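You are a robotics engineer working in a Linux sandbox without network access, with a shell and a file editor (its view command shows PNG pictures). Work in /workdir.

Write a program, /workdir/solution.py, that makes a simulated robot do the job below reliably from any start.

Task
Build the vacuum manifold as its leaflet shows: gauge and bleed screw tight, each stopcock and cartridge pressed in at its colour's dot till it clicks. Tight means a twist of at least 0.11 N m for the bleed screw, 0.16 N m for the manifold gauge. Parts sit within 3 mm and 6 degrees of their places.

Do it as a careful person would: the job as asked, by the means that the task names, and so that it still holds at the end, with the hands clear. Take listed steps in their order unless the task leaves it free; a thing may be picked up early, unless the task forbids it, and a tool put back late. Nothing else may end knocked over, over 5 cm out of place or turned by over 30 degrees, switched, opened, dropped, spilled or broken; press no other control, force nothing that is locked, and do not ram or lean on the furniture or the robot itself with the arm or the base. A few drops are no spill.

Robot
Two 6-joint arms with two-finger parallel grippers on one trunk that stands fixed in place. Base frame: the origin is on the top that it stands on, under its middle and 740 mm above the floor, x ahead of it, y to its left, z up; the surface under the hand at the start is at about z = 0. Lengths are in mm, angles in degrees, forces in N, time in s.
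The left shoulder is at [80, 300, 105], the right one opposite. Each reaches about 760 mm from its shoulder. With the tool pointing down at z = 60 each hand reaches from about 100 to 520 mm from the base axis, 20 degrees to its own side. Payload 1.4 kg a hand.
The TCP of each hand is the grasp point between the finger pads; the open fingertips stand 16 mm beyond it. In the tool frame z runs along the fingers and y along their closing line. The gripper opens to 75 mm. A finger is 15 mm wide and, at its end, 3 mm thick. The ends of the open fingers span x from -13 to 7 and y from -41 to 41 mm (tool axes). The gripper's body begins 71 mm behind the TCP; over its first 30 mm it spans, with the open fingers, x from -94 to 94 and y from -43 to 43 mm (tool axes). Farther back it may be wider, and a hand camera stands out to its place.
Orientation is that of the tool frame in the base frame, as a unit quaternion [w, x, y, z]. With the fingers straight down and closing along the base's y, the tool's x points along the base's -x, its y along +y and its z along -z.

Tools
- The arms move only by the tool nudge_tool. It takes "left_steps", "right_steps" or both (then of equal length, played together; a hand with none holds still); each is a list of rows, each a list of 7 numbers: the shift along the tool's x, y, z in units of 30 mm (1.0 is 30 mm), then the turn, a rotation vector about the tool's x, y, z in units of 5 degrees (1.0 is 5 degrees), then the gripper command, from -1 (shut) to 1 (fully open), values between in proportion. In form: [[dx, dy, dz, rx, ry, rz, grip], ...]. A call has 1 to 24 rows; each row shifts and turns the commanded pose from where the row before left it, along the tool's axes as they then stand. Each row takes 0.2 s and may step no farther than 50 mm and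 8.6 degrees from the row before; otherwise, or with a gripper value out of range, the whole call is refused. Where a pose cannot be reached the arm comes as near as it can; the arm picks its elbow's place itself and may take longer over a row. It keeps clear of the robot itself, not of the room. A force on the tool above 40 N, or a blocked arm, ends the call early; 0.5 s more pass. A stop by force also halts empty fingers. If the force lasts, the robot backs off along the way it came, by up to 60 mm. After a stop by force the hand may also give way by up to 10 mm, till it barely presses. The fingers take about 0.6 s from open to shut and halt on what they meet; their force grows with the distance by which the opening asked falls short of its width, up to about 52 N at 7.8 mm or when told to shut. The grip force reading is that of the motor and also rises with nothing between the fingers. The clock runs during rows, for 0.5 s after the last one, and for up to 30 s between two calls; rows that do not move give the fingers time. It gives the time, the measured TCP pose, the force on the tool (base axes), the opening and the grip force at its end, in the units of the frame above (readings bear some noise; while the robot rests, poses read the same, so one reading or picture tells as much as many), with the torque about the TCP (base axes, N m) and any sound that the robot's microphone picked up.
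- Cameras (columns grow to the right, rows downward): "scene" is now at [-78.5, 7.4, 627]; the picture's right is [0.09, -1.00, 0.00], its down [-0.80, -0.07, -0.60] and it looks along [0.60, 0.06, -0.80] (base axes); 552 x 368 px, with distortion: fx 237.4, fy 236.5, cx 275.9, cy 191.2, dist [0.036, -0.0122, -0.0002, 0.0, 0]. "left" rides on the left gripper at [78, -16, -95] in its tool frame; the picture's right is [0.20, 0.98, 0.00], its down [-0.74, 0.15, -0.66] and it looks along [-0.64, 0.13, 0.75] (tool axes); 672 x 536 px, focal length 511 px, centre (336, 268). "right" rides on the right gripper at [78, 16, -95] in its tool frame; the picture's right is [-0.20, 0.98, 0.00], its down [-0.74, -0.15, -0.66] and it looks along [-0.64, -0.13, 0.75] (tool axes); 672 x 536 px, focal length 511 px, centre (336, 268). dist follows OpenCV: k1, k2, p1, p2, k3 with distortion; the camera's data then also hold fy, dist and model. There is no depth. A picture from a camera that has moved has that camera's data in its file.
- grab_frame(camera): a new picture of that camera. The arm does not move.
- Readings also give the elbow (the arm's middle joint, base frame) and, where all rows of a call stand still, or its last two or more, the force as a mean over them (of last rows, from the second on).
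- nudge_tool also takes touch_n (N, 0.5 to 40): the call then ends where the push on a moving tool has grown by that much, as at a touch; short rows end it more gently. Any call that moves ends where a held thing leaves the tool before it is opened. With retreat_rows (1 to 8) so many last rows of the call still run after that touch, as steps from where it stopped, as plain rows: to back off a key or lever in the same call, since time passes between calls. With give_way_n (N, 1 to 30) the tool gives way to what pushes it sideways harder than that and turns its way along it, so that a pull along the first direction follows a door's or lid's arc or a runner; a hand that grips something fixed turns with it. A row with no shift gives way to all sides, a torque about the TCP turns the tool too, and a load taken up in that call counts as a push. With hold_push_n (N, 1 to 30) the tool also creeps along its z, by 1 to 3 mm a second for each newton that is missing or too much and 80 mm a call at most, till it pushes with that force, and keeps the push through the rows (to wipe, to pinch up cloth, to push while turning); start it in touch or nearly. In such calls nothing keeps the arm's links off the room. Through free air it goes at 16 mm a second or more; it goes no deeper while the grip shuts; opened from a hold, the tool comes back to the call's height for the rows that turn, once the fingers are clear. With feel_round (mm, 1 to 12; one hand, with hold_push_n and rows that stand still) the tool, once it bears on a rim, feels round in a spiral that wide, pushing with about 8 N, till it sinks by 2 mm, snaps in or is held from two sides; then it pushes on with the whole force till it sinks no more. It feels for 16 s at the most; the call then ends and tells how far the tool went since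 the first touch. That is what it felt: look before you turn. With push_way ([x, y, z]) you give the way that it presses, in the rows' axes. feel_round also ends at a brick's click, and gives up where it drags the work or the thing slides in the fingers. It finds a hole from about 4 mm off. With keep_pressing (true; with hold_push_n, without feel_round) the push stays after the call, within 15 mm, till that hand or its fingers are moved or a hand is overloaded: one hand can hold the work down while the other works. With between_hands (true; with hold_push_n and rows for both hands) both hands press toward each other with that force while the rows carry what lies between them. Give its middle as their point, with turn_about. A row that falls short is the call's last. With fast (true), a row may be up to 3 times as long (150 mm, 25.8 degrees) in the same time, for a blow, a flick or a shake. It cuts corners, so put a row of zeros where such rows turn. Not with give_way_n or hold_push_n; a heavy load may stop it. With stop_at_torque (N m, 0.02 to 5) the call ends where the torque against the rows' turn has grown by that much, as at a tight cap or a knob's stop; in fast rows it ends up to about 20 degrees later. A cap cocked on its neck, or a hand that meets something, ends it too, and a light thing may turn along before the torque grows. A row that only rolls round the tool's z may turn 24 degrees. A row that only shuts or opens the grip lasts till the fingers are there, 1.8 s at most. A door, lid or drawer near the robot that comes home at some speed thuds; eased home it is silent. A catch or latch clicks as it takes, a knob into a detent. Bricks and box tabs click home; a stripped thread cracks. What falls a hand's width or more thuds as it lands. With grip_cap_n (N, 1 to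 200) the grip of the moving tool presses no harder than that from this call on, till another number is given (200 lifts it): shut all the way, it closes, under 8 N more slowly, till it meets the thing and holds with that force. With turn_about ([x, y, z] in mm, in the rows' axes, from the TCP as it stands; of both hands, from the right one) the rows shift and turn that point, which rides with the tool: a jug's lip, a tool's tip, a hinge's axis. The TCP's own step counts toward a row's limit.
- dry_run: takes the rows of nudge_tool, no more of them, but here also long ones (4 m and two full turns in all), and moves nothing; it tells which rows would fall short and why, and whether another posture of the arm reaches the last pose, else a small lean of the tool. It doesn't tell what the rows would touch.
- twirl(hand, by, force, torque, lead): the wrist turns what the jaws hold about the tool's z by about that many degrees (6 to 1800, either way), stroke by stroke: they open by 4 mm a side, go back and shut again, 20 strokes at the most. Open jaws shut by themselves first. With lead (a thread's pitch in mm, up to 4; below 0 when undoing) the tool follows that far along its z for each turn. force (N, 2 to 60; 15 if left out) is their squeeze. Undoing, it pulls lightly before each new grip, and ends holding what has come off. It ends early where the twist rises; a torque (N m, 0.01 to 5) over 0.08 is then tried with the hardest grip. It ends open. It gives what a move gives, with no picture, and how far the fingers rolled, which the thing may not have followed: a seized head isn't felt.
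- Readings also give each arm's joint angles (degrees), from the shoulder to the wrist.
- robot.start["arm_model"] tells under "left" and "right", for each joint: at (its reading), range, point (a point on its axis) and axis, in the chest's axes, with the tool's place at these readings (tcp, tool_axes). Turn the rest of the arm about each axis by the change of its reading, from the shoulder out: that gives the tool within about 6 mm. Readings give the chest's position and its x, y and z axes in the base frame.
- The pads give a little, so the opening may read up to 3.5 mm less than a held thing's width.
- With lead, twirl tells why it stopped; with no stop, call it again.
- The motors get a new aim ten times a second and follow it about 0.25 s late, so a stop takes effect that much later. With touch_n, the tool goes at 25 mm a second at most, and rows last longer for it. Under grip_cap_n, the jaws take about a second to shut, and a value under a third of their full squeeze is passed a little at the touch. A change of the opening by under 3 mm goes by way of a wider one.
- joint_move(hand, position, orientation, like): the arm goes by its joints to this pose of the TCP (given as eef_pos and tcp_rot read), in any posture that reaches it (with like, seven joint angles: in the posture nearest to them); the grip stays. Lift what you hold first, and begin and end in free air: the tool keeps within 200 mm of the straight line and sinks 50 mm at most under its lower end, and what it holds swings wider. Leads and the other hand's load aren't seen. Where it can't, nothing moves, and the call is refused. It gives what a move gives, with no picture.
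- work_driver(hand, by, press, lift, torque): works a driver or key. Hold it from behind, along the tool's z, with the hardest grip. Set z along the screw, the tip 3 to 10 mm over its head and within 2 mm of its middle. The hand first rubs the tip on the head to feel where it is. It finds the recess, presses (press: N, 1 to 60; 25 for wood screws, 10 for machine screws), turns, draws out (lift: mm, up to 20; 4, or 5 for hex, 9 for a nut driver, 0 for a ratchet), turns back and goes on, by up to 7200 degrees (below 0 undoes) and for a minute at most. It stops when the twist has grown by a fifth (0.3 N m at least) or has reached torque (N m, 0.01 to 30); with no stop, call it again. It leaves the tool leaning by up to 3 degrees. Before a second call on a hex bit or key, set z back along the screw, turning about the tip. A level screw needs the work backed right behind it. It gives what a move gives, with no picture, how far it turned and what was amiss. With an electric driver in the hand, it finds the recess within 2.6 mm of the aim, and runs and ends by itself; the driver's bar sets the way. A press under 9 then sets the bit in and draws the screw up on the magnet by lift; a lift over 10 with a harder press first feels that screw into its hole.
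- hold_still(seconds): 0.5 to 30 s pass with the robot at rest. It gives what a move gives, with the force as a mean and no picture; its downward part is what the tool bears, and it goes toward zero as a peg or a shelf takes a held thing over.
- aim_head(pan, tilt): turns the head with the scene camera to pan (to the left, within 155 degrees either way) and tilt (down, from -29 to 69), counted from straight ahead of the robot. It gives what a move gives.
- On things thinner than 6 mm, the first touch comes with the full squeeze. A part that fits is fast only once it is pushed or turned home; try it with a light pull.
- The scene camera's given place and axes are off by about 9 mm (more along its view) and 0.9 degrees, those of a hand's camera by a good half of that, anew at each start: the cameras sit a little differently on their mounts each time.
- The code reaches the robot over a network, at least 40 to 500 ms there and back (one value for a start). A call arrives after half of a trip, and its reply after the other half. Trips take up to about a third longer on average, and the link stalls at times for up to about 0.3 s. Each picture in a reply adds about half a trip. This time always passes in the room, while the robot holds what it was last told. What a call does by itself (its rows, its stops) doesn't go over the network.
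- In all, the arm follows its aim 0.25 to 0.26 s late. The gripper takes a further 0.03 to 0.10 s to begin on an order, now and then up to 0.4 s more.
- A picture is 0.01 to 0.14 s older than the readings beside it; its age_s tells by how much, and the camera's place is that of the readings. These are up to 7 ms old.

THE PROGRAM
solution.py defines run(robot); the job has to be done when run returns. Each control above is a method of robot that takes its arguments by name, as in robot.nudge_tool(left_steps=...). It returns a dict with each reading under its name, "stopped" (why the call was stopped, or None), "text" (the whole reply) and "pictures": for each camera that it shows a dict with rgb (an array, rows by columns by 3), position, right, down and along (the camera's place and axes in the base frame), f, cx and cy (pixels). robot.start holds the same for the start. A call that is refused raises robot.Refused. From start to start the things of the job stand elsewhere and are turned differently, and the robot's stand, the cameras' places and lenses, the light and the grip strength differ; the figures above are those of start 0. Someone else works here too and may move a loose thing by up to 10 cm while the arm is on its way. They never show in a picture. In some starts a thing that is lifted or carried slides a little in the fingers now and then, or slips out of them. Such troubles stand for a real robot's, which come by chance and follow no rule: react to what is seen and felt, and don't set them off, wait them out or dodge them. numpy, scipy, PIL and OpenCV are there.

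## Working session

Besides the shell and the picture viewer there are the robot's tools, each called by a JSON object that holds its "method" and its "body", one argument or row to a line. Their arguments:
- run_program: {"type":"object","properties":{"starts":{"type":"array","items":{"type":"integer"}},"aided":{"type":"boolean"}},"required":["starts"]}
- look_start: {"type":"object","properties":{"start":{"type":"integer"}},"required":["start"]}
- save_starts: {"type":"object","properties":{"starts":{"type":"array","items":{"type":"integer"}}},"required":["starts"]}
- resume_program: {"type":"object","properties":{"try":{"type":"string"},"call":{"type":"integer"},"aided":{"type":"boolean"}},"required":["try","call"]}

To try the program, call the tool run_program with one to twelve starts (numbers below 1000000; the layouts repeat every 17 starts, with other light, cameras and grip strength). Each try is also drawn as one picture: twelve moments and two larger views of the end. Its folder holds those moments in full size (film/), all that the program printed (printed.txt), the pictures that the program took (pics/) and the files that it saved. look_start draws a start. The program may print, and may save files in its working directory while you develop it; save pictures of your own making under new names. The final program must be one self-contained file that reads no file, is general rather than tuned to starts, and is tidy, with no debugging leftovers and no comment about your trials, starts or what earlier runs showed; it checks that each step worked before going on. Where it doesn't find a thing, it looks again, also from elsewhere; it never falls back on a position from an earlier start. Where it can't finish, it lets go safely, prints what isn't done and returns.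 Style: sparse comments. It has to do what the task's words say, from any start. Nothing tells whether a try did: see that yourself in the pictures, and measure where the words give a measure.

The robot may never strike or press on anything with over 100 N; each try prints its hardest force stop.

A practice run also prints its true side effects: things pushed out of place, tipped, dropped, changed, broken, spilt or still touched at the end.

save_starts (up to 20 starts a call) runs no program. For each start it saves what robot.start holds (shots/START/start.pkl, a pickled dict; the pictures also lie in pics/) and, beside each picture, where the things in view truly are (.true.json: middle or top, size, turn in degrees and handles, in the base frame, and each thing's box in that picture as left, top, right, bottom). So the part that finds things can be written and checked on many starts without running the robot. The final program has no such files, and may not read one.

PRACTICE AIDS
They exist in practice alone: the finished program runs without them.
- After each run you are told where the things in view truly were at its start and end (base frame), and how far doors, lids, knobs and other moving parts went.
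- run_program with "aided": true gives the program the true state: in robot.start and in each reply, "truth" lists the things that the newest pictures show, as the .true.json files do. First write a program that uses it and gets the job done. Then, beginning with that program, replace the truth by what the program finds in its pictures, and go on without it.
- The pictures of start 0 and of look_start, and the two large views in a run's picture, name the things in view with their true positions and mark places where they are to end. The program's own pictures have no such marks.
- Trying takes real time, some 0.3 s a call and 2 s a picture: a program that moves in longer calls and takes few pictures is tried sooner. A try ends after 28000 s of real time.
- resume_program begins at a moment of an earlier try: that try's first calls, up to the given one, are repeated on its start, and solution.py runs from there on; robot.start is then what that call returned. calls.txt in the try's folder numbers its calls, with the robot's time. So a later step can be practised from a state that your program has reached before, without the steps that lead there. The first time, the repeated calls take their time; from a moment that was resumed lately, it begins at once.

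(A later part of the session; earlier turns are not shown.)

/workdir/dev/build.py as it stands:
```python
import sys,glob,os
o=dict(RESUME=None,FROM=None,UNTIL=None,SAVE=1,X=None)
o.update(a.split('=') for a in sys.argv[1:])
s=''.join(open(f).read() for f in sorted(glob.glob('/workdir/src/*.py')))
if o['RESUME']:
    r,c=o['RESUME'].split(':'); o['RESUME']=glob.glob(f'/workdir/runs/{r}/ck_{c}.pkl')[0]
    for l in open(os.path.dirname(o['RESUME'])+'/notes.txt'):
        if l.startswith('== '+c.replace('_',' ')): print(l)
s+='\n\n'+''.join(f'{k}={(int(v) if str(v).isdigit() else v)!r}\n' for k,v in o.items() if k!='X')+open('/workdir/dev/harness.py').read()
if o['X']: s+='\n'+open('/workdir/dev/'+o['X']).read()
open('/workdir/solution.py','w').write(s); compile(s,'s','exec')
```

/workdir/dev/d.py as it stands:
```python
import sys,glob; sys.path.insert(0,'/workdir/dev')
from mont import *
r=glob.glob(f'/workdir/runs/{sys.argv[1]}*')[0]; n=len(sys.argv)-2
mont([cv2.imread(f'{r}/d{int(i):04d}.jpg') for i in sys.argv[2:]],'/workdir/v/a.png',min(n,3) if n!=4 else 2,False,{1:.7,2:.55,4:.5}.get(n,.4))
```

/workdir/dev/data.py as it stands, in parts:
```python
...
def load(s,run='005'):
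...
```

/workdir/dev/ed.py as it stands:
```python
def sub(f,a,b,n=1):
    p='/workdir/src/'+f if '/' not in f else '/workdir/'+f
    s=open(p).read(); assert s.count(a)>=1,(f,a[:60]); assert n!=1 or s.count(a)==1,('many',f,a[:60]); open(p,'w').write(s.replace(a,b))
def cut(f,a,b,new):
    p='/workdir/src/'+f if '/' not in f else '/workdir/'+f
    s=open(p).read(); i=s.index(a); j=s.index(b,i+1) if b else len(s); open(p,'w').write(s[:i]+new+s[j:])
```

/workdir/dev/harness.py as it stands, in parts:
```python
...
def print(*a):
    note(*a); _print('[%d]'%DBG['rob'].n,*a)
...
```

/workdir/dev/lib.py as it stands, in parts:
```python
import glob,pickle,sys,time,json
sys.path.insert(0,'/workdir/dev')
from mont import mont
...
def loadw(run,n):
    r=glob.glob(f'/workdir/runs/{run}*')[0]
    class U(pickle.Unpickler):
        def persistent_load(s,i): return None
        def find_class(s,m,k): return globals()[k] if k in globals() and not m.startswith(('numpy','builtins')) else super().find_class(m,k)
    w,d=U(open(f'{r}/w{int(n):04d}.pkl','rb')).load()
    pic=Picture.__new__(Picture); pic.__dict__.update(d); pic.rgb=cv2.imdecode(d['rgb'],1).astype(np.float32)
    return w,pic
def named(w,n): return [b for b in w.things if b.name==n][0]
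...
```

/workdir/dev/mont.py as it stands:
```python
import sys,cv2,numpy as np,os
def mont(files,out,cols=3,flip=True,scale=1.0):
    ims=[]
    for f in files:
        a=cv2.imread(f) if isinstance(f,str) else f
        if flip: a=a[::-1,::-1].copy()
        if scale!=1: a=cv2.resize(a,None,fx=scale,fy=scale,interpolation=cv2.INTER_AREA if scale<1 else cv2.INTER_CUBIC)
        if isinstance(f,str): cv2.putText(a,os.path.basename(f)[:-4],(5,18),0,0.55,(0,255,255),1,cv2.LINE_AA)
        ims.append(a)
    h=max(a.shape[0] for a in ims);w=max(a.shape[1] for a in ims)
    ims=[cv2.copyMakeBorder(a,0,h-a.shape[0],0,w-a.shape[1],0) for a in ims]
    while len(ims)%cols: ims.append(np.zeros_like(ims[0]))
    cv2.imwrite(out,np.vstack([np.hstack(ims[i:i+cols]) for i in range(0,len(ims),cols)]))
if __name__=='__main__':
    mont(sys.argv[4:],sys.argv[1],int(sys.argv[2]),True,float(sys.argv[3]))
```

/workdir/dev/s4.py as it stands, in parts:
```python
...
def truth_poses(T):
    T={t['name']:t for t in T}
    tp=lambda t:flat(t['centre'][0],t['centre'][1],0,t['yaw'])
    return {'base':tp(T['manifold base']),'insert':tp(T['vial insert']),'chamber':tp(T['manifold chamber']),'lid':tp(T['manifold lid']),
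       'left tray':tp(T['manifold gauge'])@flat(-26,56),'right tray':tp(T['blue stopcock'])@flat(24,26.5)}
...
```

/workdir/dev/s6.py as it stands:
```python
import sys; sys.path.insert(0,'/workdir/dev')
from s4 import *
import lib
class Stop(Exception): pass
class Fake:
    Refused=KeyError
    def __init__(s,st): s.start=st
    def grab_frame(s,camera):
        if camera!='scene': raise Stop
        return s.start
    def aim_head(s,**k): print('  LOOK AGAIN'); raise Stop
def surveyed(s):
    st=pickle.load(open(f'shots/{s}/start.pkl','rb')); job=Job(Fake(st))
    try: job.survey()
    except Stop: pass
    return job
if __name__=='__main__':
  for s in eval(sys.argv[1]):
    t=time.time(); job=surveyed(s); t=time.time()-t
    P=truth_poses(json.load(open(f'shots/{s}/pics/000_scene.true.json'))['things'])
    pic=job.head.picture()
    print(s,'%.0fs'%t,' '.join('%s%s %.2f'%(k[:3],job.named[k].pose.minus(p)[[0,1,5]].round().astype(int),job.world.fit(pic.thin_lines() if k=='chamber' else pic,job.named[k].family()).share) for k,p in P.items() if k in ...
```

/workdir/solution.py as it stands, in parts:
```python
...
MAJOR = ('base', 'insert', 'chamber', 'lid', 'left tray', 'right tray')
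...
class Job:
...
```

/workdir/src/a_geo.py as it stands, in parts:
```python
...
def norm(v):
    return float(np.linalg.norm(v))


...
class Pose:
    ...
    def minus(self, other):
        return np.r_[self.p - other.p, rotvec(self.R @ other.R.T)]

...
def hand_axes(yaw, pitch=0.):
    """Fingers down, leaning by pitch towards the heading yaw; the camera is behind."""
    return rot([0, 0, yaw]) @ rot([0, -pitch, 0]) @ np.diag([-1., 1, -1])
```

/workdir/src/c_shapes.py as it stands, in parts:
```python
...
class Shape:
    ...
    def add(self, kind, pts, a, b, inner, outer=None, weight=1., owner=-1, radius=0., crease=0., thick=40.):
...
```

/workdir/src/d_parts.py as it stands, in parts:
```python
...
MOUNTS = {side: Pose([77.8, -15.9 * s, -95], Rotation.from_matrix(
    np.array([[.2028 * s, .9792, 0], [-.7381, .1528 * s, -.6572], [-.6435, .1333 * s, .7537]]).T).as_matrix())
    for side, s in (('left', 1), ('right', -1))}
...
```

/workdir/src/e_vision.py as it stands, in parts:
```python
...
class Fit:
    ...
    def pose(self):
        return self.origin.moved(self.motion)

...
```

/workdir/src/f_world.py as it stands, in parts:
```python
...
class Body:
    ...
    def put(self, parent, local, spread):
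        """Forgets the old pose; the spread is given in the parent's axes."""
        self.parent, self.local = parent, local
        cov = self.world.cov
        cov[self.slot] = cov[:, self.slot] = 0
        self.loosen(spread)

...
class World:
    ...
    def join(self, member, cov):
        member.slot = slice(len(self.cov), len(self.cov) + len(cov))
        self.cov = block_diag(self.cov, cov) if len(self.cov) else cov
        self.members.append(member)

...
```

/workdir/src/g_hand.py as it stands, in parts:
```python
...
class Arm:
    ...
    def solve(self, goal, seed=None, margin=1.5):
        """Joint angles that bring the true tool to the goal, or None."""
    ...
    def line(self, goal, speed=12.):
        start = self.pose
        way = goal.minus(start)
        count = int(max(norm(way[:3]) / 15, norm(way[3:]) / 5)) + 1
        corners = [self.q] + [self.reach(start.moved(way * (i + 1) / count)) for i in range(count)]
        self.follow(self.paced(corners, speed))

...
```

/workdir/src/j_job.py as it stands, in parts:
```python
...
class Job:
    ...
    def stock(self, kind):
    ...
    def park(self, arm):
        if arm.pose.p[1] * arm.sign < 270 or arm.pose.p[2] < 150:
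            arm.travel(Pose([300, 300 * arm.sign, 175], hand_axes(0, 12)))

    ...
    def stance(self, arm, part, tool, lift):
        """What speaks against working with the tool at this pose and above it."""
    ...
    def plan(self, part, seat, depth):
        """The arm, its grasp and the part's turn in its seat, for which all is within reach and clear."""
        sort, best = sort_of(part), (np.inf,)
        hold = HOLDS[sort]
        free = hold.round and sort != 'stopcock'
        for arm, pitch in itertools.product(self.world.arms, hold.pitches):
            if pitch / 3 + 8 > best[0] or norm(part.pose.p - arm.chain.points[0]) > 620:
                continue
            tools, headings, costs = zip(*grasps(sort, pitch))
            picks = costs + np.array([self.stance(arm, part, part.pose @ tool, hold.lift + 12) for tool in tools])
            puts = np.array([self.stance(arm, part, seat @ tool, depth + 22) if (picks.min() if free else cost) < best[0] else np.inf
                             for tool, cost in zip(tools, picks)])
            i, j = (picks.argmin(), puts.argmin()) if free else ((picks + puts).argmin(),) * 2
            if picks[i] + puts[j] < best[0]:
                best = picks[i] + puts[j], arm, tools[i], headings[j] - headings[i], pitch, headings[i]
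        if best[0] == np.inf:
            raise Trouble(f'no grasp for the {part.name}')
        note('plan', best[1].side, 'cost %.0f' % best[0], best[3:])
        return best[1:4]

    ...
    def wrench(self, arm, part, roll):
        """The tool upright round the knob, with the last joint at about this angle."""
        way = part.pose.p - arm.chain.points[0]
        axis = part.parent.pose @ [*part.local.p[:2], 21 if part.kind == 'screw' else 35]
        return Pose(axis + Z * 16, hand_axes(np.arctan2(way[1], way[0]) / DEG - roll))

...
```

```bash
cd /workdir; cat > dev/s7.py <<'E'
import sys; sys.path.insert(0,'/workdir/dev')
from s6 import *
import lib
out=[]
lib.note=lambda *a: out.append(a)
def placed(s):
    st=pickle.load(open(f'shots/{s}/start.pkl','rb')); job=Job(Fake(st))
    P=truth_poses(json.load(open(f'shots/{s}/pics/000_scene.true.json'))['things'])
    for k in MAJOR: job.stock(k).local=P[k]
    for arm in job.world.arms: arm.q=arm.solve(Pose([300,300*arm.sign,175],hand_axes(0,12)))
    return job
if __name__=='__main__':
  for s in eval(sys.argv[1]):
    job=placed(s); t=time.time(); line=[]
    for step in LEAFLET:
        part,parent=job.named[step.part],job.named[step.parent]
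        try:
            arm,grasp,turn=job.plan(part,parent.pose@step.seat,step.depth); o=out[-1]
            line.append('%s:%s%s/p%d%s'%(''.join(w[:2] if len(step.part.split())==1 else w[0] for w in step.part.split()),o[1][0],o[2][5:],o[3][1],'/h%d'%o[3][2] if 'stopc' in step.part else ''))
        except Trouble: line.append(step.part.upper()+' FAIL')
        part.put(parent,step.seat,np.zeros(6))
        if step.tight:
            c=[sum(job.stance(arm,part,job.wrench(arm,part,r),5) for r in(-100,-50,0,50,100)) for arm in job.world.arms]
            line.append('T%.0f,%.0f'%tuple(c)); part.local=Pose([*step.seat.p[:2],step.tight])
    print(s,'%.0fs'%(time.time()-t),' '.join(line),flush=True)
E
(OMP_NUM_THREADS=1 python dev/s7.py "range(0,17,2)" > v/o1.txt 2>&1 & OMP_NUM_THREADS=1 python dev/s7.py "range(1,17,2)" > v/o2.txt 2>&1; wait); cat v/o1.txt v/o2.txt
```

```text
Still running in the background as job /tmp/bash_jobs.1000/6610fdfa7817 (pid 1670).
```

```bash
cd /workdir; cat v/o1.txt v/o2.txt
```

```text
0 57s in:l12/p0 v1:l12/p8 v2:l12/p0 v3:l12/p0 v4:l12/p0 ch:l30/p25 li:r17/p8 sc:l20/p20 Tinf,35 ga:r16/p20 Tinf,35 rs:r22/p20/h98 ys:r23/p20/h98 gs:r18/p10/h90 bs:r18/p10/h90 rc:r16/p20 yc:r19/p20 gc:r21/p20 bc:r20/p20
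2 81s in:l11/p0 v1:l9/p0 v2:l12/p0 v3:l12/p0 v4:l12/p0 ch:l23/p20 li:l13/p0 sc:l16/p10 Tinf,36 ga:l19/p20 Tinf,35 rs:l30/p35/h82 ys:l26/p20/h82 gs:r24/p20/h98 bs:r20/p10/h90 rc:r29/p28 yc:r20/p20 gc:l23/p28 bc:r21/p20
4 60s in:l12/p0 v1:l12/p8 v2:l12/p0 v3:l12/p0 v4:l12/p0 ch:r45/p25 li:r17/p8 sc:l20/p20 Tinf,35 ga:r16/p20 Tinf,35 rs:r20/p20/h90 ys:r28/p10/h125 gs:r16/p10/h90 bs:r16/p10/h90 rc:r16/p20 yc:r19/p20 gc:r22/p20 bc:r19/p20
6 75s in:l12/p0 v1:l9/p0 v2:l12/p0 v3:l16/p0 v4:l15/p8 ch:l29/p30 li:l30/p8 sc:l16/p10 Tinf,36 ga:l16/p20 Tinf,36 rs:r29/p35/h98 ys:r26/p28/h98 gs:r21/p20/h98 bs:r22/p20/h98 rc:r19/p28 yc:r22/p28 gc:r20/p20 bc:r19/p20
8 101s in:l11/p0 v1:l12/p0 v2:l13/p0 v3:l12/p0 v4:l12/p0 ch:r35/p35 li:l16/p8 sc:r22/p30 Tinf,36 ga:r16/p20 Tinf,35 rs:r27/p28/h98 ys:r27/p20/h98 gs:r19/p10/h98 bs:r25/p10/h98 rc:r20/p28 yc:r19/p20 gc:r21/p20 bc:r19/p20
10 115s in:l11/p0 v1:l10/p0 v2:l13/p0 v3:l12/p0 v4:l12/p0 ch:r23/p20 li:l14/p0 sc:l17/p10 Tinf,36 ga:l19/p20 Tinf,35 rs:l27/p28/h82 ys:l31/p20/h40 gs:r24/p20/h98 bs:r22/p10/h90 rc:r22/p28 yc:r20/p20 gc:r21/p20 bc:r18/p20
12 76s in:r11/p0 v1:l11/p0 v2:l12/p0 v3:l12/p0 v4:l12/p0 ch:l35/p35 li:r17/p8 sc:l20/p20 Tinf,35 ga:l19/p30 Tinf,35 rs:r21/p20/h98 ys:r24/p20/h90 gs:r17/p10/h90 bs:r18/p10/h90 rc:r16/p20 yc:r19/p20 gc:r22/p20 bc:r20/p20
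1 58s in:l11/p0 v1:l12/p8 v2:l12/p0 v3:l12/p0 v4:l12/p0 ch:r24/p20 li:r20/p0 sc:l20/p20 Tinf,35 ga:r19/p30 Tinf,35 rs:r21/p20/h98 ys:r25/p20/h90 gs:r17/p10/h90 bs:r17/p10/h90 rc:r16/p20 yc:r19/p20 gc:r22/p20 bc:r19/p20
3 62s in:l11/p0 v1:l10/p0 v2:l13/p0 v3:l12/p0 v4:l12/p0 ch:l28/p30 li:r16/p8 sc:l16/p10 Tinf,36 ga:l16/p20 Tinf,35 rs:r25/p28/h98 ys:r35/p20/h140 gs:r21/p20/h90 bs:r18/p10/h98 rc:r22/p28 yc:r22/p28 gc:r22/p20 bc:r19/p20
5 61s in:l12/p0 v1:l9/p0 v2:l13/p0 v3:l12/p0 v4:l13/p0 ch:l30/p35 li:r21/p8 sc:l14/p10 Tinf,36 ga:l20/p20 Tinf,36 rs:r30/p35/h98 ys:r29/p28/h90 gs:r22/p20/h98 bs:r23/p20/h98 rc:r22/p28 yc:r21/p28 gc:r26/p28 bc:r19/p20
7 69s in:l12/p0 v1:l9/p0 v2:l12/p0 v3:l12/p0 v4:l12/p0 ch:l28/p30 li:r22/p8 sc:l21/p20 Tinf,36 ga:l16/p20 Tinf,35 rs:r28/p28/h98 ys:r27/p20/h98 gs:r23/p20/h90 bs:r19/p10/h90 rc:r22/p28 yc:r23/p28 gc:r22/p20 bc:r19/p20
9 66s in:l11/p0 v1:l12/p8 v2:l12/p0 v3:l12/p0 v4:l12/p0 ch:l33/p40 li:r20/p0 sc:r20/p30 Tinf,36 ga:r16/p20 Tinf,35 rs:r21/p20/h98 ys:r21/p20/h98 gs:r28/p35/h98 bs:r17/p10/h90 rc:r19/p28 yc:r34/p42 gc:r20/p20 bc:r20/p20
11 101s in:r11/p0 v1:l10/p0 v2:l13/p0 v3:l12/p0 v4:l12/p0 ch:r23/p20 li:r26/p8 sc:l14/p10 Tinf,36 ga:l16/p20 Tinf,35 rs:r26/p28/h98 ys:r24/p20/h98 gs:r22/p20/h98 bs:r19/p10/h98 rc:r20/p28 yc:r20/p20 gc:r22/p20 bc:r19/p20
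13 112s in:r11/p0 v1:l9/p0 v2:l11/p0 v3:l12/p0 v4:l12/p0 ch:l23/p20 li:l15/p0 sc:l16/p10 Tinf,36 ga:l17/p20 Tinf,36 rs:l25/p28/h82 ys:l24/p20/h90 gs:r25/p20/h98 bs:r21/p10/h90 rc:l21/p28 yc:r25/p28 gc:l19/p20 bc:r22/p20
```

```bash
cd /workdir; kill -- -$(cat /tmp/bash_jobs.1000/6610fdfa7817/pid) 2>/dev/null; tail -n 3 v/o1.txt v/o2.txt | cut -c1-250 | grep -c FAIL; python - <<'E'
import sys; sys.path.insert(0,'dev')
from ed import *
sub('j_job.py',"""        for arm, pitch in itertools.product(self.world.arms, hold.pitches):
            if pitch / 3 + 8 > best[0] or norm(part.pose.p - arm.chain.points[0]) > 620:
                continue
""","""        for arm, pitch in itertools.product(sorted(self.world.arms, key=lambda a: -a.sign * part.pose.p[1]), hold.pitches):
            across = 30 * (part.pose.p[1] * arm.sign < -120)
            if across + pitch / 3 + 8 > best[0]:
                continue
""")
sub('j_job.py',"picks = costs + np.array([self.stance(arm, part, part.pose @ tool, hold.lift + 12) for tool in tools])","picks = np.add(costs, across) + [self.stance(arm, part, part.pose @ tool, hold.lift + 12) for tool in tools]")
sub('j_job.py',"Pose([300, 300 * arm.sign, 175], hand_axes(0, 12))","Pose([290, 345 * arm.sign, 180], hand_axes(10 * arm.sign, 12))")
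sub('j_job.py',"arm.pose.p[1] * arm.sign < 270","arm.pose.p[1] * arm.sign < 310")
E
python dev/build.py
```

```text
0
```

{"method": "run_program", "body": {
  "starts": [1,2,3,4],
  "aided": true
}}

```text
start 1: the program ran to its end; ended at 231 s after 92 calls; force stops 0; side effects: vm insert is still touched; picture: runs/010_start1/film.png
truly, at the start (base frame, mm): manifold base middle [295.0, -52.0, 9.0], turned -91.0 degrees; vial insert middle [185.0, -59.0, 9.0], turned -79.0 degrees; amber vial middle [280.0, 239.0, 32.0], turned -126.0 degrees; amber vial middle [250.0, 197.0, 32.0], turned -126.0 degrees; amber vial middle [319.0, 211.0, 32.0], turned -126.0 degrees; amber vial middle [289.0, 169.0, 32.0], turned -126.0 degrees; manifold chamber middle [499.0, -116.0, 37.0], turned -91.0 degrees; manifold lid middle [395.0, -51.0, 9.0], turned -86.0 degrees; bleed screw middle [228.0, 276.0, 26.0], turned -126.0 degrees; manifold gauge middle [198.0, 234.0, 33.0], turned -126.0 degrees; red stopcock middle [345.0, -290.0, 31.0], turned -102.0 degrees; yellow stopcock middle [259.0, -271.0, 31.0], turned -102.0 degrees; green stopcock middle [387.0, -299.0, 31.0], turned -102.0 degrees; blue stopcock middle [302.0, -280.0, 31.0], turned -102.0 degrees; red cartridge middle [296.0, -328.0, 40.0], turned -102.0 degrees; yellow cartridge middle [382.0, -347.0, 40.0], turned -102.0 degrees
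truly, at the end (base frame, mm): manifold base middle [295.0, -52.0, 9.0], turned -91.0 degrees; vial insert middle [296.0, -6.0, 69.0], turned -91.0 degrees; amber vial middle [250.0, 197.0, 32.0], turned -126.0 degrees; amber vial middle [289.0, 169.0, 32.0], turned -126.0 degrees; manifold chamber middle [499.0, -116.0, 37.0], turned -91.0 degrees; manifold lid middle [395.0, -51.0, 9.0], turned -86.0 degrees; manifold gauge middle [198.0, 234.0, 33.0], turned -126.0 degrees; red stopcock middle [345.0, -290.0, 31.0], turned -102.0 degrees; yellow stopcock middle [259.0, -271.0, 31.0], turned -102.0 degrees; green stopcock middle [387.0, -299.0, 31.0], turned -102.0 degrees; blue stopcock middle [302.0, -280.0, 31.0], turned -102.0 degrees; red cartridge middle [296.0, -328.0, 40.0], turned -102.0 degrees; yellow cartridge middle [382.0, -347.0, 40.0], turned -102.0 degrees; green cartridge middle [253.0, -319.0, 40.0], turned -102.0 degrees; blue cartridge middle [339.0, -337.0, 40.0], turned -102.0 degrees; cartridge stand middle [322.0, -309.0, 14.0], turned -102.0 degrees
[60] the insert does not go in; trying again
[67] the right arm was stopped: stopped in row 20 (right hand): the arm was blocked (forearm on something outside); the commanded pose is now the measured one; trying again
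[77] the right arm was stopped: stopped in row 14 (right hand): the arm was blocked (forearm on something outside); the commanded pose is now the measured one; trying again
[86] the right arm was stopped: stopped in row 18 (right hand): the arm was blocked (forearm on something outside); the commanded pose is now the measured one; trying again
[89] ENDED Trouble('the insert could not be fitted')

start 2: the program ran to its end; ended at 460 s after 233 calls; force stops 0; side effects: vm collar is still touched; picture: runs/010_start2/film.png
truly, at the start (base frame, mm): manifold base middle [260.0, 24.0, 9.0], turned -91.0 degrees; vial insert middle [159.0, -46.0, 9.0], turned -71.0 degrees; amber vial middle [302.0, 333.0, 32.0], turned -88.0 degrees; amber vial middle [304.0, 281.0, 32.0], turned -88.0 degrees; amber vial middle [350.0, 335.0, 32.0], turned -88.0 degrees; amber vial middle [352.0, 283.0, 32.0], turned -88.0 degrees; manifold chamber middle [460.0, 10.0, 37.0], turned -87.0 degrees; manifold lid middle [367.0, 80.0, 9.0], turned -85.0 degrees; bleed screw middle [238.0, 331.0, 26.0], turned -88.0 degrees; manifold gauge middle [240.0, 279.0, 33.0], turned -88.0 degrees; red stopcock middle [270.0, -219.0, 31.0], turned -110.0 degrees; yellow stopcock middle [187.0, -189.0, 31.0], turned -110.0 degrees; green stopcock middle [311.0, -234.0, 31.0], turned -110.0 degrees; blue stopcock middle [228.0, -204.0, 31.0], turned -110.0 degrees; red cartridge middle [216.0, -251.0, 40.0], turned -110.0 degrees; yellow cartridge middle [299.0, -281.0, 40.0], turned -110.0 degrees
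truly, at the end (base frame, mm): manifold base middle [260.0, 24.0, 9.0], turned -91.0 degrees; vial insert middle [261.0, 69.0, 20.0], turned -91.0 degrees; amber vial middle [261.0, 51.0, 39.0], turned -164.0 degrees; amber vial middle [260.0, 15.0, 39.0], turned -151.0 degrees; amber vial middle [261.0, 123.0, 39.0], turned -157.0 degrees; amber vial middle [261.0, 87.0, 39.0], turned 179.0 degrees; manifold chamber middle [262.0, 25.0, 106.0], turned -91.0 degrees; manifold lid middle [367.0, 80.0, 9.0], turned -85.0 degrees; bleed screw middle [238.0, 331.0, 26.0], turned -88.0 degrees; manifold gauge middle [240.0, 279.0, 34.0], turned -88.0 degrees; red stopcock middle [270.0, -219.0, 31.0], turned -110.0 degrees; yellow stopcock middle [187.0, -189.0, 31.0], turned -110.0 degrees; green stopcock middle [311.0, -234.0, 31.0], turned -110.0 degrees; blue stopcock middle [228.0, -204.0, 31.0], turned -110.0 degrees; red cartridge middle [216.0, -251.0, 40.0], turned -110.0 degrees; yellow cartridge middle [299.0, -281.0, 40.0], turned -110.0 degrees
[165] the vial 4 does not sit in its place; trying again
[200] the chamber is not where it was; trying again
[219] the base is not where it was; trying again
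[224] the base is not where it was; trying again
[229] the base is not where it was; trying again
[230] ENDED Trouble('the chamber could not be fitted')

start 3: the program ran to its end; ended at 551 s after 211 calls; force stops 0; side effects: vm vial1 is still touched; picture: runs/010_start3/film.png
truly, at the start (base frame, mm): manifold base middle [297.0, 13.0, 9.0], turned -89.0 degrees; vial insert middle [170.0, -12.0, 9.0], turned -85.0 degrees; amber vial middle [330.0, 324.0, 32.0], turned -63.0 degrees; amber vial middle [354.0, 277.0, 32.0], turned -63.0 degrees; amber vial middle [373.0, 345.0, 32.0], turned -63.0 degrees; amber vial middle [397.0, 299.0, 32.0], turned -63.0 degrees; manifold chamber middle [504.0, 15.0, 37.0], turned -87.0 degrees; manifold lid middle [405.0, 11.0, 9.0], turned -98.0 degrees; bleed screw middle [273.0, 295.0, 26.0], turned -63.0 degrees; manifold gauge middle [297.0, 248.0, 33.0], turned -63.0 degrees; red stopcock middle [317.0, -232.0, 31.0], turned -75.0 degrees; yellow stopcock middle [232.0, -255.0, 31.0], turned -75.0 degrees; green stopcock middle [359.0, -221.0, 31.0], turned -75.0 degrees; blue stopcock middle [274.0, -244.0, 31.0], turned -75.0 degrees; red cartridge middle [291.0, -289.0, 40.0], turned -75.0 degrees; yellow cartridge middle [376.0, -266.0, 40.0], turned -75.0 degrees
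truly, at the end (base frame, mm): manifold base middle [297.0, 13.0, 9.0], turned -89.0 degrees; vial insert middle [296.0, 57.0, 20.0], turned -89.0 degrees; amber vial middle [300.0, -1.0, 89.0], turned -150.0 degrees; manifold chamber middle [504.0, 15.0, 37.0], turned -87.0 degrees; manifold lid middle [405.0, 11.0, 9.0], turned -98.0 degrees; red stopcock middle [317.0, -232.0, 31.0], turned -75.0 degrees; yellow stopcock middle [232.0, -255.0, 31.0], turned -75.0 degrees; green stopcock middle [359.0, -221.0, 31.0], turned -75.0 degrees; blue stopcock middle [274.0, -244.0, 31.0], turned -75.0 degrees; red cartridge middle [291.0, -289.0, 40.0], turned -75.0 degrees; yellow cartridge middle [376.0, -266.0, 40.0], turned -75.0 degrees; green cartridge middle [248.0, -300.0, 40.0], turned -75.0 degrees; blue cartridge middle [333.0, -277.0, 40.0], turned -75.0 degrees; cartridge stand middle [306.0, -260.0, 14.0], turned -75.0 degrees; vial stand middle [335.0, 297.0, 11.0], turned -63.0 degrees; filter paper carton middle [560.0, -315.0, 14.0], turned -100.0 degrees
[63] the insert does not sit in its place; trying again
[93] the insert does not go home; trying again
[116] the insert does not go in; trying again
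[141] the lid has been moved by 156 mm
[168] the vial 1 does not sit in its place; trying again
[172] the lid has been moved by 155 mm
[187] the right arm was stopped: stopped in row 14 (right hand): the arm was blocked (forearm on something outside); the commanded pose is now the measured one; trying again
[191] the left tray has been moved by 88 mm
[196] the right arm was stopped: stopped in row 12 (right hand): the arm was blocked (forearm on something outside); the commanded pose is now the measured one; trying again
[205] the right arm was stopped: stopped in row 13 (right hand): the arm was blocked (forearm on something outside); the commanded pose is now the measured one; trying again
[208] ENDED Trouble('the vial 1 could not be fitted')

start 4: the program ran to its end; ended at 204 s after 84 calls; force stops 0; side effects: none; picture: runs/010_start4/film.png
truly, at the start (base frame, mm): manifold base middle [305.0, -53.0, 9.0], turned -87.0 degrees; vial insert middle [197.0, -2.0, 9.0], turned -93.0 degrees; amber vial middle [358.0, 229.0, 32.0], turned -85.0 degrees; amber vial middle [362.0, 177.0, 32.0], turned -85.0 degrees; amber vial middle [406.0, 232.0, 32.0], turned -85.0 degrees; amber vial middle [410.0, 181.0, 32.0], turned -85.0 degrees; manifold chamber middle [520.0, -112.0, 37.0], turned -93.0 degrees; manifold lid middle [412.0, -8.0, 9.0], turned -93.0 degrees; bleed screw middle [294.0, 223.0, 26.0], turned -85.0 degrees; manifold gauge middle [299.0, 172.0, 33.0], turned -85.0 degrees; red stopcock middle [331.0, -252.0, 31.0], turned -75.0 degrees; yellow stopcock middle [246.0, -275.0, 31.0], turned -75.0 degrees; green stopcock middle [373.0, -240.0, 31.0], turned -75.0 degrees; blue stopcock middle [288.0, -263.0,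 31.0], turned -75.0 degrees; red cartridge middle [305.0, -309.0, 40.0], turned -75.0 degrees; yellow cartridge middle [390.0, -285.0, 40.0], turned -75.0 degrees
truly, at the end (base frame, mm): manifold base middle [305.0, -53.0, 9.0], turned -87.0 degrees; vial insert middle [302.0, -8.0, 20.0], turned -87.0 degrees; amber vial middle [358.0, 229.0, 32.0], turned -85.0 degrees; amber vial middle [362.0, 177.0, 32.0], turned -85.0 degrees; amber vial middle [406.0, 232.0, 32.0], turned -85.0 degrees; amber vial middle [410.0, 181.0, 32.0], turned -85.0 degrees; manifold chamber middle [520.0, -112.0, 37.0], turned -93.0 degrees; manifold lid middle [412.0, -8.0, 9.0], turned -93.0 degrees; bleed screw middle [294.0, 223.0, 26.0], turned -85.0 degrees; manifold gauge middle [299.0, 172.0, 33.0], turned -85.0 degrees; red stopcock middle [331.0, -252.0, 31.0], turned -75.0 degrees; yellow stopcock middle [246.0, -275.0, 31.0], turned -75.0 degrees; green stopcock middle [373.0, -240.0, 31.0], turned -75.0 degrees; blue stopcock middle [288.0, -263.0, 31.0], turned -75.0 degrees; red cartridge middle [305.0, -309.0, 40.0], turned -75.0 degrees; yellow cartridge middle [390.0, -285.0, 40.0], turned -75.0 degrees
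[60] the insert does not sit in its place; trying again
[67] the insert is not where it was; trying again
[73] the insert is not where it was; trying again
[79] the insert is not where it was; trying again
[81] ENDED Trouble('the insert could not be fitted')
```

```bash
cd /workdir; for s in 1 4; do echo "--- $s"; grep -v "^ *File\|^    \|^Trace" runs/010_start$s/notes.txt | cut -c1-190 | head -48; done
```

```text
--- 1
  [15] pic 15 chamber 0.23 n66 s1 BAD
== insert call 37 194s cpu 53
  [38] plan left cost 11 (0, 0, 0)
  [45] before grip [ 0.3 -0.1 -0.1 -0.2  0.   0. ]
  [48] in hand [-0.6 -0.  -1.5 -0.   0.1  0. ] 31.4
  [55] hover [ 0.4 -0.1 10.6 -0.1  0.   0.1]
  [56] down [ 0.5 -0.9  6.5 -0.1  0.1  0.1] [0.7, -1.3, 5.3] 
  [57] stir 1.5 [ 0.5 -0.8  6.  -0.2 -0.  -0.1] [-1.8, 0.7, 1.4] 
  [58] stir 2.5 [ 0.5 -1.   6.  -0.2 -0.  -0.1] [-0.5, 1.6, 2.0] 
  [59] stir 3.5 [ 0.2 -3.7  6.1 -0.9  0.1 -0. ] [-1.0, 0.4, 2.3] 
  [60] stir 4.5 [-2.2 -4.4  5.9 -0.9  0.4 -0. ] [2.4, -4.9, 6.1] 
  [60] the insert does not go in; trying again
  [67] <nudge_tool> the right forearm leant on something, up to 37 N
  [67] <nudge_tool> stops so far: 1
  [67] <nudge_tool> stopped in row 20 (right hand): the arm was blocked (forearm on something outside); the commanded pose is now the measured one
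  [67] the right arm was stopped: stopped in row 20 (right hand): the arm was blocked (forearm on something outside); the commanded pose is now the measured one; trying again
  [68] <nudge_tool> the right forearm leant on something, up to 4 N
  [68] <nudge_tool> stops so far: 1
  [69] <nudge_tool> stops so far: 1
  [70] <nudge_tool> stops so far: 1
  [71] <joint_move> stops so far: 1
  [73] <nudge_tool> stops so far: 1
  [74] <joint_move> stops so far: 1
  [76] <nudge_tool> stops so far: 1
  [77] <nudge_tool> the right forearm leant on something, up to 41 N
  [77] <nudge_tool> stops so far: 2
  [77] <nudge_tool> stopped in row 14 (right hand): the arm was blocked (forearm on something outside); the commanded pose is now the measured one
  [77] the right arm was stopped: stopped in row 14 (right hand): the arm was blocked (forearm on something outside); the commanded pose is now the measured one; trying again
  [78] <nudge_tool> the right forearm leant on something, up to 4 N
  [78] <nudge_tool> stops so far: 2
  [79] <nudge_tool> stops so far: 2
  [80] <joint_move> stops so far: 2
  [82] <nudge_tool> stops so far: 2
  [83] <joint_move> stops so far: 2
  [85] <nudge_tool> stops so far: 2
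  [86] <nudge_tool> the right forearm leant on something, up to 42 N
  [86] <nudge_tool> stops so far: 3
  [86] <nudge_tool> stopped in row 18 (right hand): the arm was blocked (forearm on something outside); the commanded pose is now the measured one
  [86] the right arm was stopped: stopped in row 18 (right hand): the arm was blocked (forearm on something outside); the commanded pose is now the measured one; trying again
  [87] <nudge_tool> stops so far: 3
  [88] <nudge_tool> stops so far: 3
  [89] <joint_move> stops so far: 3
  [89] Traceback (most recent call last):
<run_path>.Trouble: the insert could not be fitted

  [89] ENDED Trouble('the insert could not be fitted')
== end call 92 488s cpu 105
--- 4
== insert call 37 190s cpu 55
  [38] plan right cost 11 (0, 0, 180)
  [44] before grip [ 0.2 -0.4  0.2  0.2 -0.2 -0. ]
  [47] in hand [ 0.3  0.1 -0.6  0.1 -0.  -0.1] 31.4
  [54] hover [ 0.   0.1  8.9 -0.2  0.1 -0.1]
  [55] down [ 0.6 -0.8  2.3 -0.2 -0.3 -0.1] [-0.2, 0.0, 0.4] 
  [56] pressed 4 [ 0.3 -1.   0.6 -0.2 -0.2  0. ] [0.7, 1.3, 2.6] 
  [60] left at [ 2.   0.   3.4  2.8 -1.3 -0.2] True
  [60] the insert does not sit in its place; trying again
  [64] plan left cost 12 (0, 0, 0)
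  [67] pic 67 insert 0.83 n83 s54 BAD
  [67] the insert is not where it was; trying again
  [70] plan left cost 12 (0, 0, 0)
  [73] pic 73 insert 0.17 n68 s17 BAD
  [73] the insert is not where it was; trying again
  [76] plan left cost 12 (0, 0, 0)
  [79] pic 79 insert 0.67 n85 s48 BAD
  [79] the insert is not where it was; trying again
  [81] Traceback (most recent call last):
<run_path>.Trouble: the insert could not be fitted

  [81] ENDED Trouble('the insert could not be fitted')
== end call 84 344s cpu 69
```

```bash
cd /workdir; python dev/d.py 010_start1 48 51 53 66; cp v/a.png v/b.png; python dev/d.py 010_start4 47 50 52 60; ls runs/010_start1/d00[45]* runs/010_start4/d00[45]* | xargs -n1 basename | tr '\n' ' '
```

```text
d0041.jpg d0044.jpg d0048.jpg d0051.jpg d0053.jpg d0041.jpg d0043.jpg d0047.jpg d0050.jpg d0052.jpg [ WARN:0@0.100] global loadsave.cpp:275 findDecoder imread_('/workdir/runs/010_start1/d0066.jpg'): can't open/read file: check file path/integrity
Traceback (most recent call last):
  File "/workdir/dev/d.py", line 4, in <module>
    mont([cv2.imread(f'{r}/d{int(i):04d}.jpg') for i in sys.argv[2:]],'/workdir/v/a.png',min(n,3) if n!=4 else 2,False,{1:.7,2:.55,4:.5}.get(n,.4))
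    ~~~~^^^^^^^^^^^^^^^^^^^^^^^^^^^^^^^^^^^^^^^^^^^^^^^^^^^^^^^^^^^^^^^^^^^^^^^^^^^^^^^^^^^^^^^^^^^^^^^^^^^^^^^^^^^^^^^^^^^^^^^^^^^^^^^^^^^^^^^^^^^
  File "/workdir/dev/mont.py", line 7, in mont
    if scale!=1: a=cv2.resize(a,None,fx=scale,fy=scale,interpolation=cv2.INTER_AREA if scale<1 else cv2.INTER_CUBIC)
                   ~~~~~~~~~~^^^^^^^^^^^^^^^^^^^^^^^^^^^^^^^^^^^^^^^^^^^^^^^^^^^^^^^^^^^^^^^^^^^^^^^^^^^^^^^^^^^^^^^
cv2.error: OpenCV(4.12.0) /io/opencv/modules/imgproc/src/resize.cpp:4208: error: (-215:Assertion failed) !ssize.empty() in function 'resize'
```

View /workdir/runs/010_start1/film.png

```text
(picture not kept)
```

```bash
cd /workdir; cat > dev/cmp.py <<'E'
import sys; sys.path.insert(0,'/workdir/dev')
from lib import *
TN={'insert':'vial insert','base':'manifold base','chamber':'manifold chamber','lid':'manifold lid','screw':'bleed screw','gauge':'manifold gauge','left tray':'vial stand','right tray':'cartridge stand'}
HALF={'insert':9,'base':9,'chamber':37,'lid':8.5,'screw':12.5,'gauge':20.5,'vial':27.5,'stopcock':23.5,'cartridge':35.5,'tray':11}
def loadlog(run): return pickle.load(open(glob.glob(f'/workdir/runs/{run}*/log.pkl')[0],'rb'))
def tr(r,name,near):
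    c=[t for t in r.get('truth') or [] if t['name']==('amber vial' if name.startswith('vial') else TN.get(name,name))]
    return min(c,key=lambda t:norm(t['centre']-near)) if c else None
if __name__=='__main__':
    log,aims,fits=loadlog(sys.argv[1]); L={n:r for n,_,_,r in log}
    for a in aims:
        if a[5] and int(sys.argv[2])<=a[0]<=int(sys.argv[3]):
            p=Pose(a[8],a[9]); c=p@(Z*HALF[a[5].split()[-1] if not a[5].startswith('vial') else 'vial']); t=tr(L[a[0]],a[5],c)
            if t: print(a[0],a[5],'est',c.round(1),'%.1f %.1f'%(p.yaw,p.tilt),'true',t['centre'],t['yaw'],t['tilt'],'d',(c-t['centre']).round(1))
E
python - <<'E'
import sys; sys.path.insert(0,'/workdir/dev')
from cmp import *
for run in('010_start1','010_start3'):
    log,aims,fits=loadlog(run)
    for n,name,k,r in log:
        if r.get('stopped'): print(run,n,r['right_elbow'],r['right_joint angles'])
    print('min elbow y free',min(r['right_elbow'][1] for n,_,_,r in log if not r.get('stopped') and 'right_elbow' in r and 'leant' not in r['text']))
for run,n in(('010_start1',53),('010_start4',52),('010_start3',55),('010_start2',53)):
    log,aims,fits=loadlog(run); L={n:r for n,_,_,r in log}
    n=max(f[0] for f in fits if f[0]<=n); w,pic=loadw(run,n)
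    print(run,n,[(f[2],round(f[3],2),f[4],round(f[6])) for f in fits if f[0]==n])
    for b in w.things:
        if b.kind in MAJOR:
            t=tr(L[n],b.name,b.pose.p) or tr(log[0][3],b.name,b.pose.p)
            if t: print('   ',b.name,(b.pose@(Z*HALF[b.kind.split()[-1]])-t['centre']).round(1),'%.1f'%(b.pose.yaw-t['yaw']))
    for a in w.arms: print('   ',a.side,a.errors[0],a.errors[3],a.errors[4],a.camera.local.minus(MOUNTS[a.side]))
E
python dev/cmp.py 010_start1 46 60;python dev/cmp.py 010_start4 46 60
```

```text
010_start1 67 [-27.5, -441.1, 291.8] [58.0, -45.2, 0.0, 131.6, 53.5, 114.9, 45.5]
010_start1 77 [-56.3, -436.6, 273.9] [49.4, -49.9, 0.0, 133.5, 52.7, 122.8, 39.1]
010_start1 86 [-33.5, -441.9, 284.7] [57.5, -46.1, 0.0, 142.1, 46.0, 125.7, 44.6]
min elbow y free -441.9
010_start3 187 [-32.0, -390.2, 322.2] [44.8, -34.9, 0.0, 121.9, 50.2, 106.4, 9.8]
010_start3 196 [-48.8, -392.3, 309.9] [39.4, -38.6, 0.0, 133.2, 40.3, 95.9, 11.4]
010_start3 205 [-36.8, -393.8, 318.6] [44.0, -35.9, 0.0, 128.9, 42.2, 96.6, 10.3]
min elbow y free -392.3
010_start1 53 [('base', 0.98, 123, 3), ('lid', 1.0, 104, 1), ('insert', 0.87, 53, 25)]
    insert [0.4 2.8 0.3] 0.6
    base [ 0.5  2.4 -0. ] 0.6
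    lid [ 1.1  3.7 -0.5] 0.4
    chamber [ 1.2  4.5 -0. ] -0.1
    left [-0.26  0.53  0.15  0.66 -0.09 -0.1 ] [ 4.59  1.88 -3.26 -0.08 -1.35  0.  ] [ 0.83  0.16 -0.79 -0.26  0.18  0.03] [-6.62 -4.52  7.96  0.33  0.57  0.63]
    right [-0.39 -0.07  0.05  0.64 -2.19  1.99] [ 5.1  -1.46 -3.03 -0.14 -0.58 -0.  ] [ 0.85 -0.64 -0.96  0.08  0.01  0.06] [-4.9  -2.56  6.24  0.15 -0.1  -0.09]
010_start4 52 [('lid', 1.0, 130, 1), ('base', 0.79, 65, 6), ('insert', 0.98, 71, 1)]
    insert [ 1.1 -0.6  0. ] 0.2
    base [ 1.1 -0.1 -0. ] 0.5
    lid [ 0.8 -0.1 -0.5] 0.3
    chamber [1.2 0.4 0. ] -0.3
    left [ 0.43  0.32 -0.12 -0.07  1.7   1.69] [ 1.52 -1.66 -2.67 -0.1  -0.99 -0.  ] [ 0.79  0.16 -0.93 -0.12  0.1  -0.01] [-0.38 -0.89 -8.67  0.26  0.43 -0.17]
    right [-0.06  0.2  -0.21 -1.14 -0.06 -2.16] [-2.9   0.65 -1.58  0.01 -0.63 -0.  ] [ 0.94 -0.09 -1.06  0.12  0.12 -0.14] [-0.71 -0.69 -3.26 -0.33  0.34 -0.31]
010_start3 54 [('base', 0.93, 110, 5), ('lid', 0.96, 89, 1), ('insert', 0.97, 68, 0)]
    insert [-2.  -0.   0.1] -0.3
    base [-1.2 -0.7 -0. ] -0.3
    lid [-2.3 -0.4 -0.5] 0.2
    chamber [-1.9 -1.2  0. ] 0.1
    left [-0.31  0.57  0.24  1.84 -1.16 -1.07] [ 9.53 -0.47 -3.13  0.02 -1.24  0.  ] [ 0.81  0.32 -0.89 -0.15  0.03  0.02] [-2.54  0.66  4.23  0.41  0.4   0.23]
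    right [-0.08  0.34  0.43  2.42 -0.22 -2.14] [10.45  0.89 -3.08 -0.26 -0.99 -0.  ] [ 0.98 -0.42 -0.94  0.18  0.04 -0.07] [  3.87   4.61 -10.83  -0.44  -0.43   0.1 ]
010_start2 51 [('base', 1.0, 113, 2), ('lid', 1.0, 95, 2), ('chamber', 0.94, 47, 1), ('insert', 0.99, 66, 0)]
    insert [ 0.7 -4.1  0.6] -0.2
    base [ 0.2 -3.8 -0. ] -0.3
    lid [ 0.  -4.1 -0.5] -0.5
    chamber [ 0.2 -3.9  0. ] 0.2
    left [-0.01  0.55  0.08 -0.98 -0.92 -0.64] [-0.83 -2.18 -2.56  0.07 -1.36  0.  ] [ 0.81  0.11 -0.89 -0.15  0.11  0.05] [-2.76 -0.95  2.98  0.25  0.03 -0.09]
    right [ 0.07  0.16  0.38  1.64  1.61 -4.14] [ 8.52  2.47 -3.92 -0.12 -1.09  0.  ] [ 0.36 -0.56 -0.81  0.03  0.03 -0.09] [ 8.83  3.82 -4.87  0.06  0.4   0.07]
47 insert est [186.2 -56.4  30.2] -78.3 0.4 true [185.0, -59.0, 30.0] -79.0 0 d [1.2 2.6 0.2]
49 insert est [297.6  -5.4  46.5] -90.3 0.2 true [297.0, -8.0, 47.0] -91.0 0 d [ 0.6  2.6 -0.5]
50 insert est [297.5  -5.7  46.9] -90.4 0.2 true [297.0, -8.0, 47.0] -91.0 0 d [ 0.5  2.3 -0.1]
52 insert est [296.4  -5.2  33.3] -90.4 0.2 true [296.0, -8.0, 33.0] -91.0 0 d [0.4 2.8 0.3]
54 insert est [296.5  -5.3  32.1] -90.4 0.2 true [295.0, -8.0, 33.0] -91.0 0 d [ 1.5  2.7 -0.9]
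55 insert est [295.8  -4.9  30.6] -90.2 0.2 true [294.0, -8.0, 31.0] -91.0 0 d [ 1.8  3.1 -0.4]
56 insert est [295.   -5.   26.5] -90.3 0.3 true [293.0, -7.0, 27.0] -90.0 1 d [ 2.   2.  -0.5]
57 insert est [295.1  -5.   26. ] -90.5 0.3 true [293.0, -8.0, 27.0] -91.0 1 d [ 2.1  3.  -1. ]
58 insert est [294.9  -5.   26. ] -90.5 0.3 true [293.0, -8.0, 27.0] -91.0 1 d [ 1.9  3.  -1. ]
59 insert est [292.3  -4.8  26.1] -90.4 1.0 true [289.0, -8.0, 27.0] -91.0 1 d [ 3.3  3.2 -0.9]
60 insert est [291.6  -2.4  25.9] -90.4 1.1 true [288.0, -6.0, 27.0] -91.0 1 d [ 3.6  3.6 -1.1]
46 insert est [197.7  -3.8  31.3] -92.9 0.7 true [196.0, -3.0, 31.0] -93.0 0 d [ 1.7 -0.8  0.3]
48 insert est [302.6  -7.9  48.2] -86.8 0.2 true [300.0, -7.0, 48.0] -87.0 0 d [ 2.6 -0.9  0.2]
49 insert est [302.7  -7.9  48.2] -86.8 0.2 true [300.0, -7.0, 48.0] -87.0 0 d [ 2.7 -0.9  0.2]
51 insert est [303.1  -8.6  32. ] -86.8 0.2 true [302.0, -8.0, 32.0] -87.0 1 d [ 1.1 -0.6  0. ]
53 insert est [303.2  -8.8  29.4] -86.4 0.4 true [302.0, -8.0, 29.0] -87.0 1 d [ 1.2 -0.8  0.4]
54 insert est [303.6  -8.2  28.8] -86.6 0.3 true [302.0, -7.0, 28.0] -87.0 1 d [ 1.6 -1.2  0.8]
55 insert est [302.7  -8.8  22.3] -86.6 0.5 true [302.0, -8.0, 22.0] -87.0 1 d [ 0.7 -0.8  0.3]
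56 insert est [302.5  -8.5  20.5] -86.4 0.4 true [302.0, -8.0, 20.0] -87.0 0 d [ 0.5 -0.5  0.5]
57 insert est [302.7  -8.7  20.6] -86.6 0.3 true [302.0, -8.0, 20.0] -87.0 0 d [ 0.7 -0.7  0.6]
```

```bash
cd /workdir; cat > dev/d.py <<'E'
import sys,glob; sys.path.insert(0,'/workdir/dev')
from mont import *
ims=[]; r=None
for a in sys.argv[1:]:
    if '_' in a: r=glob.glob(f'/workdir/runs/{a}')[0]; continue
    fs=sorted(glob.glob(r+'/d*.jpg')); ims.append(cv2.imread(min(fs,key=lambda f:abs(int(f[-8:-4])-int(a)))))
n=len(ims)
mont(ims,'/workdir/v/a.png',min(n,3) if n!=4 else 2,False,{1:.9,2:.65,4:.6}.get(n,.42))
E
python dev/d.py 010_start1 51 53 010_start4 52 60
```

```text
(no output)
```

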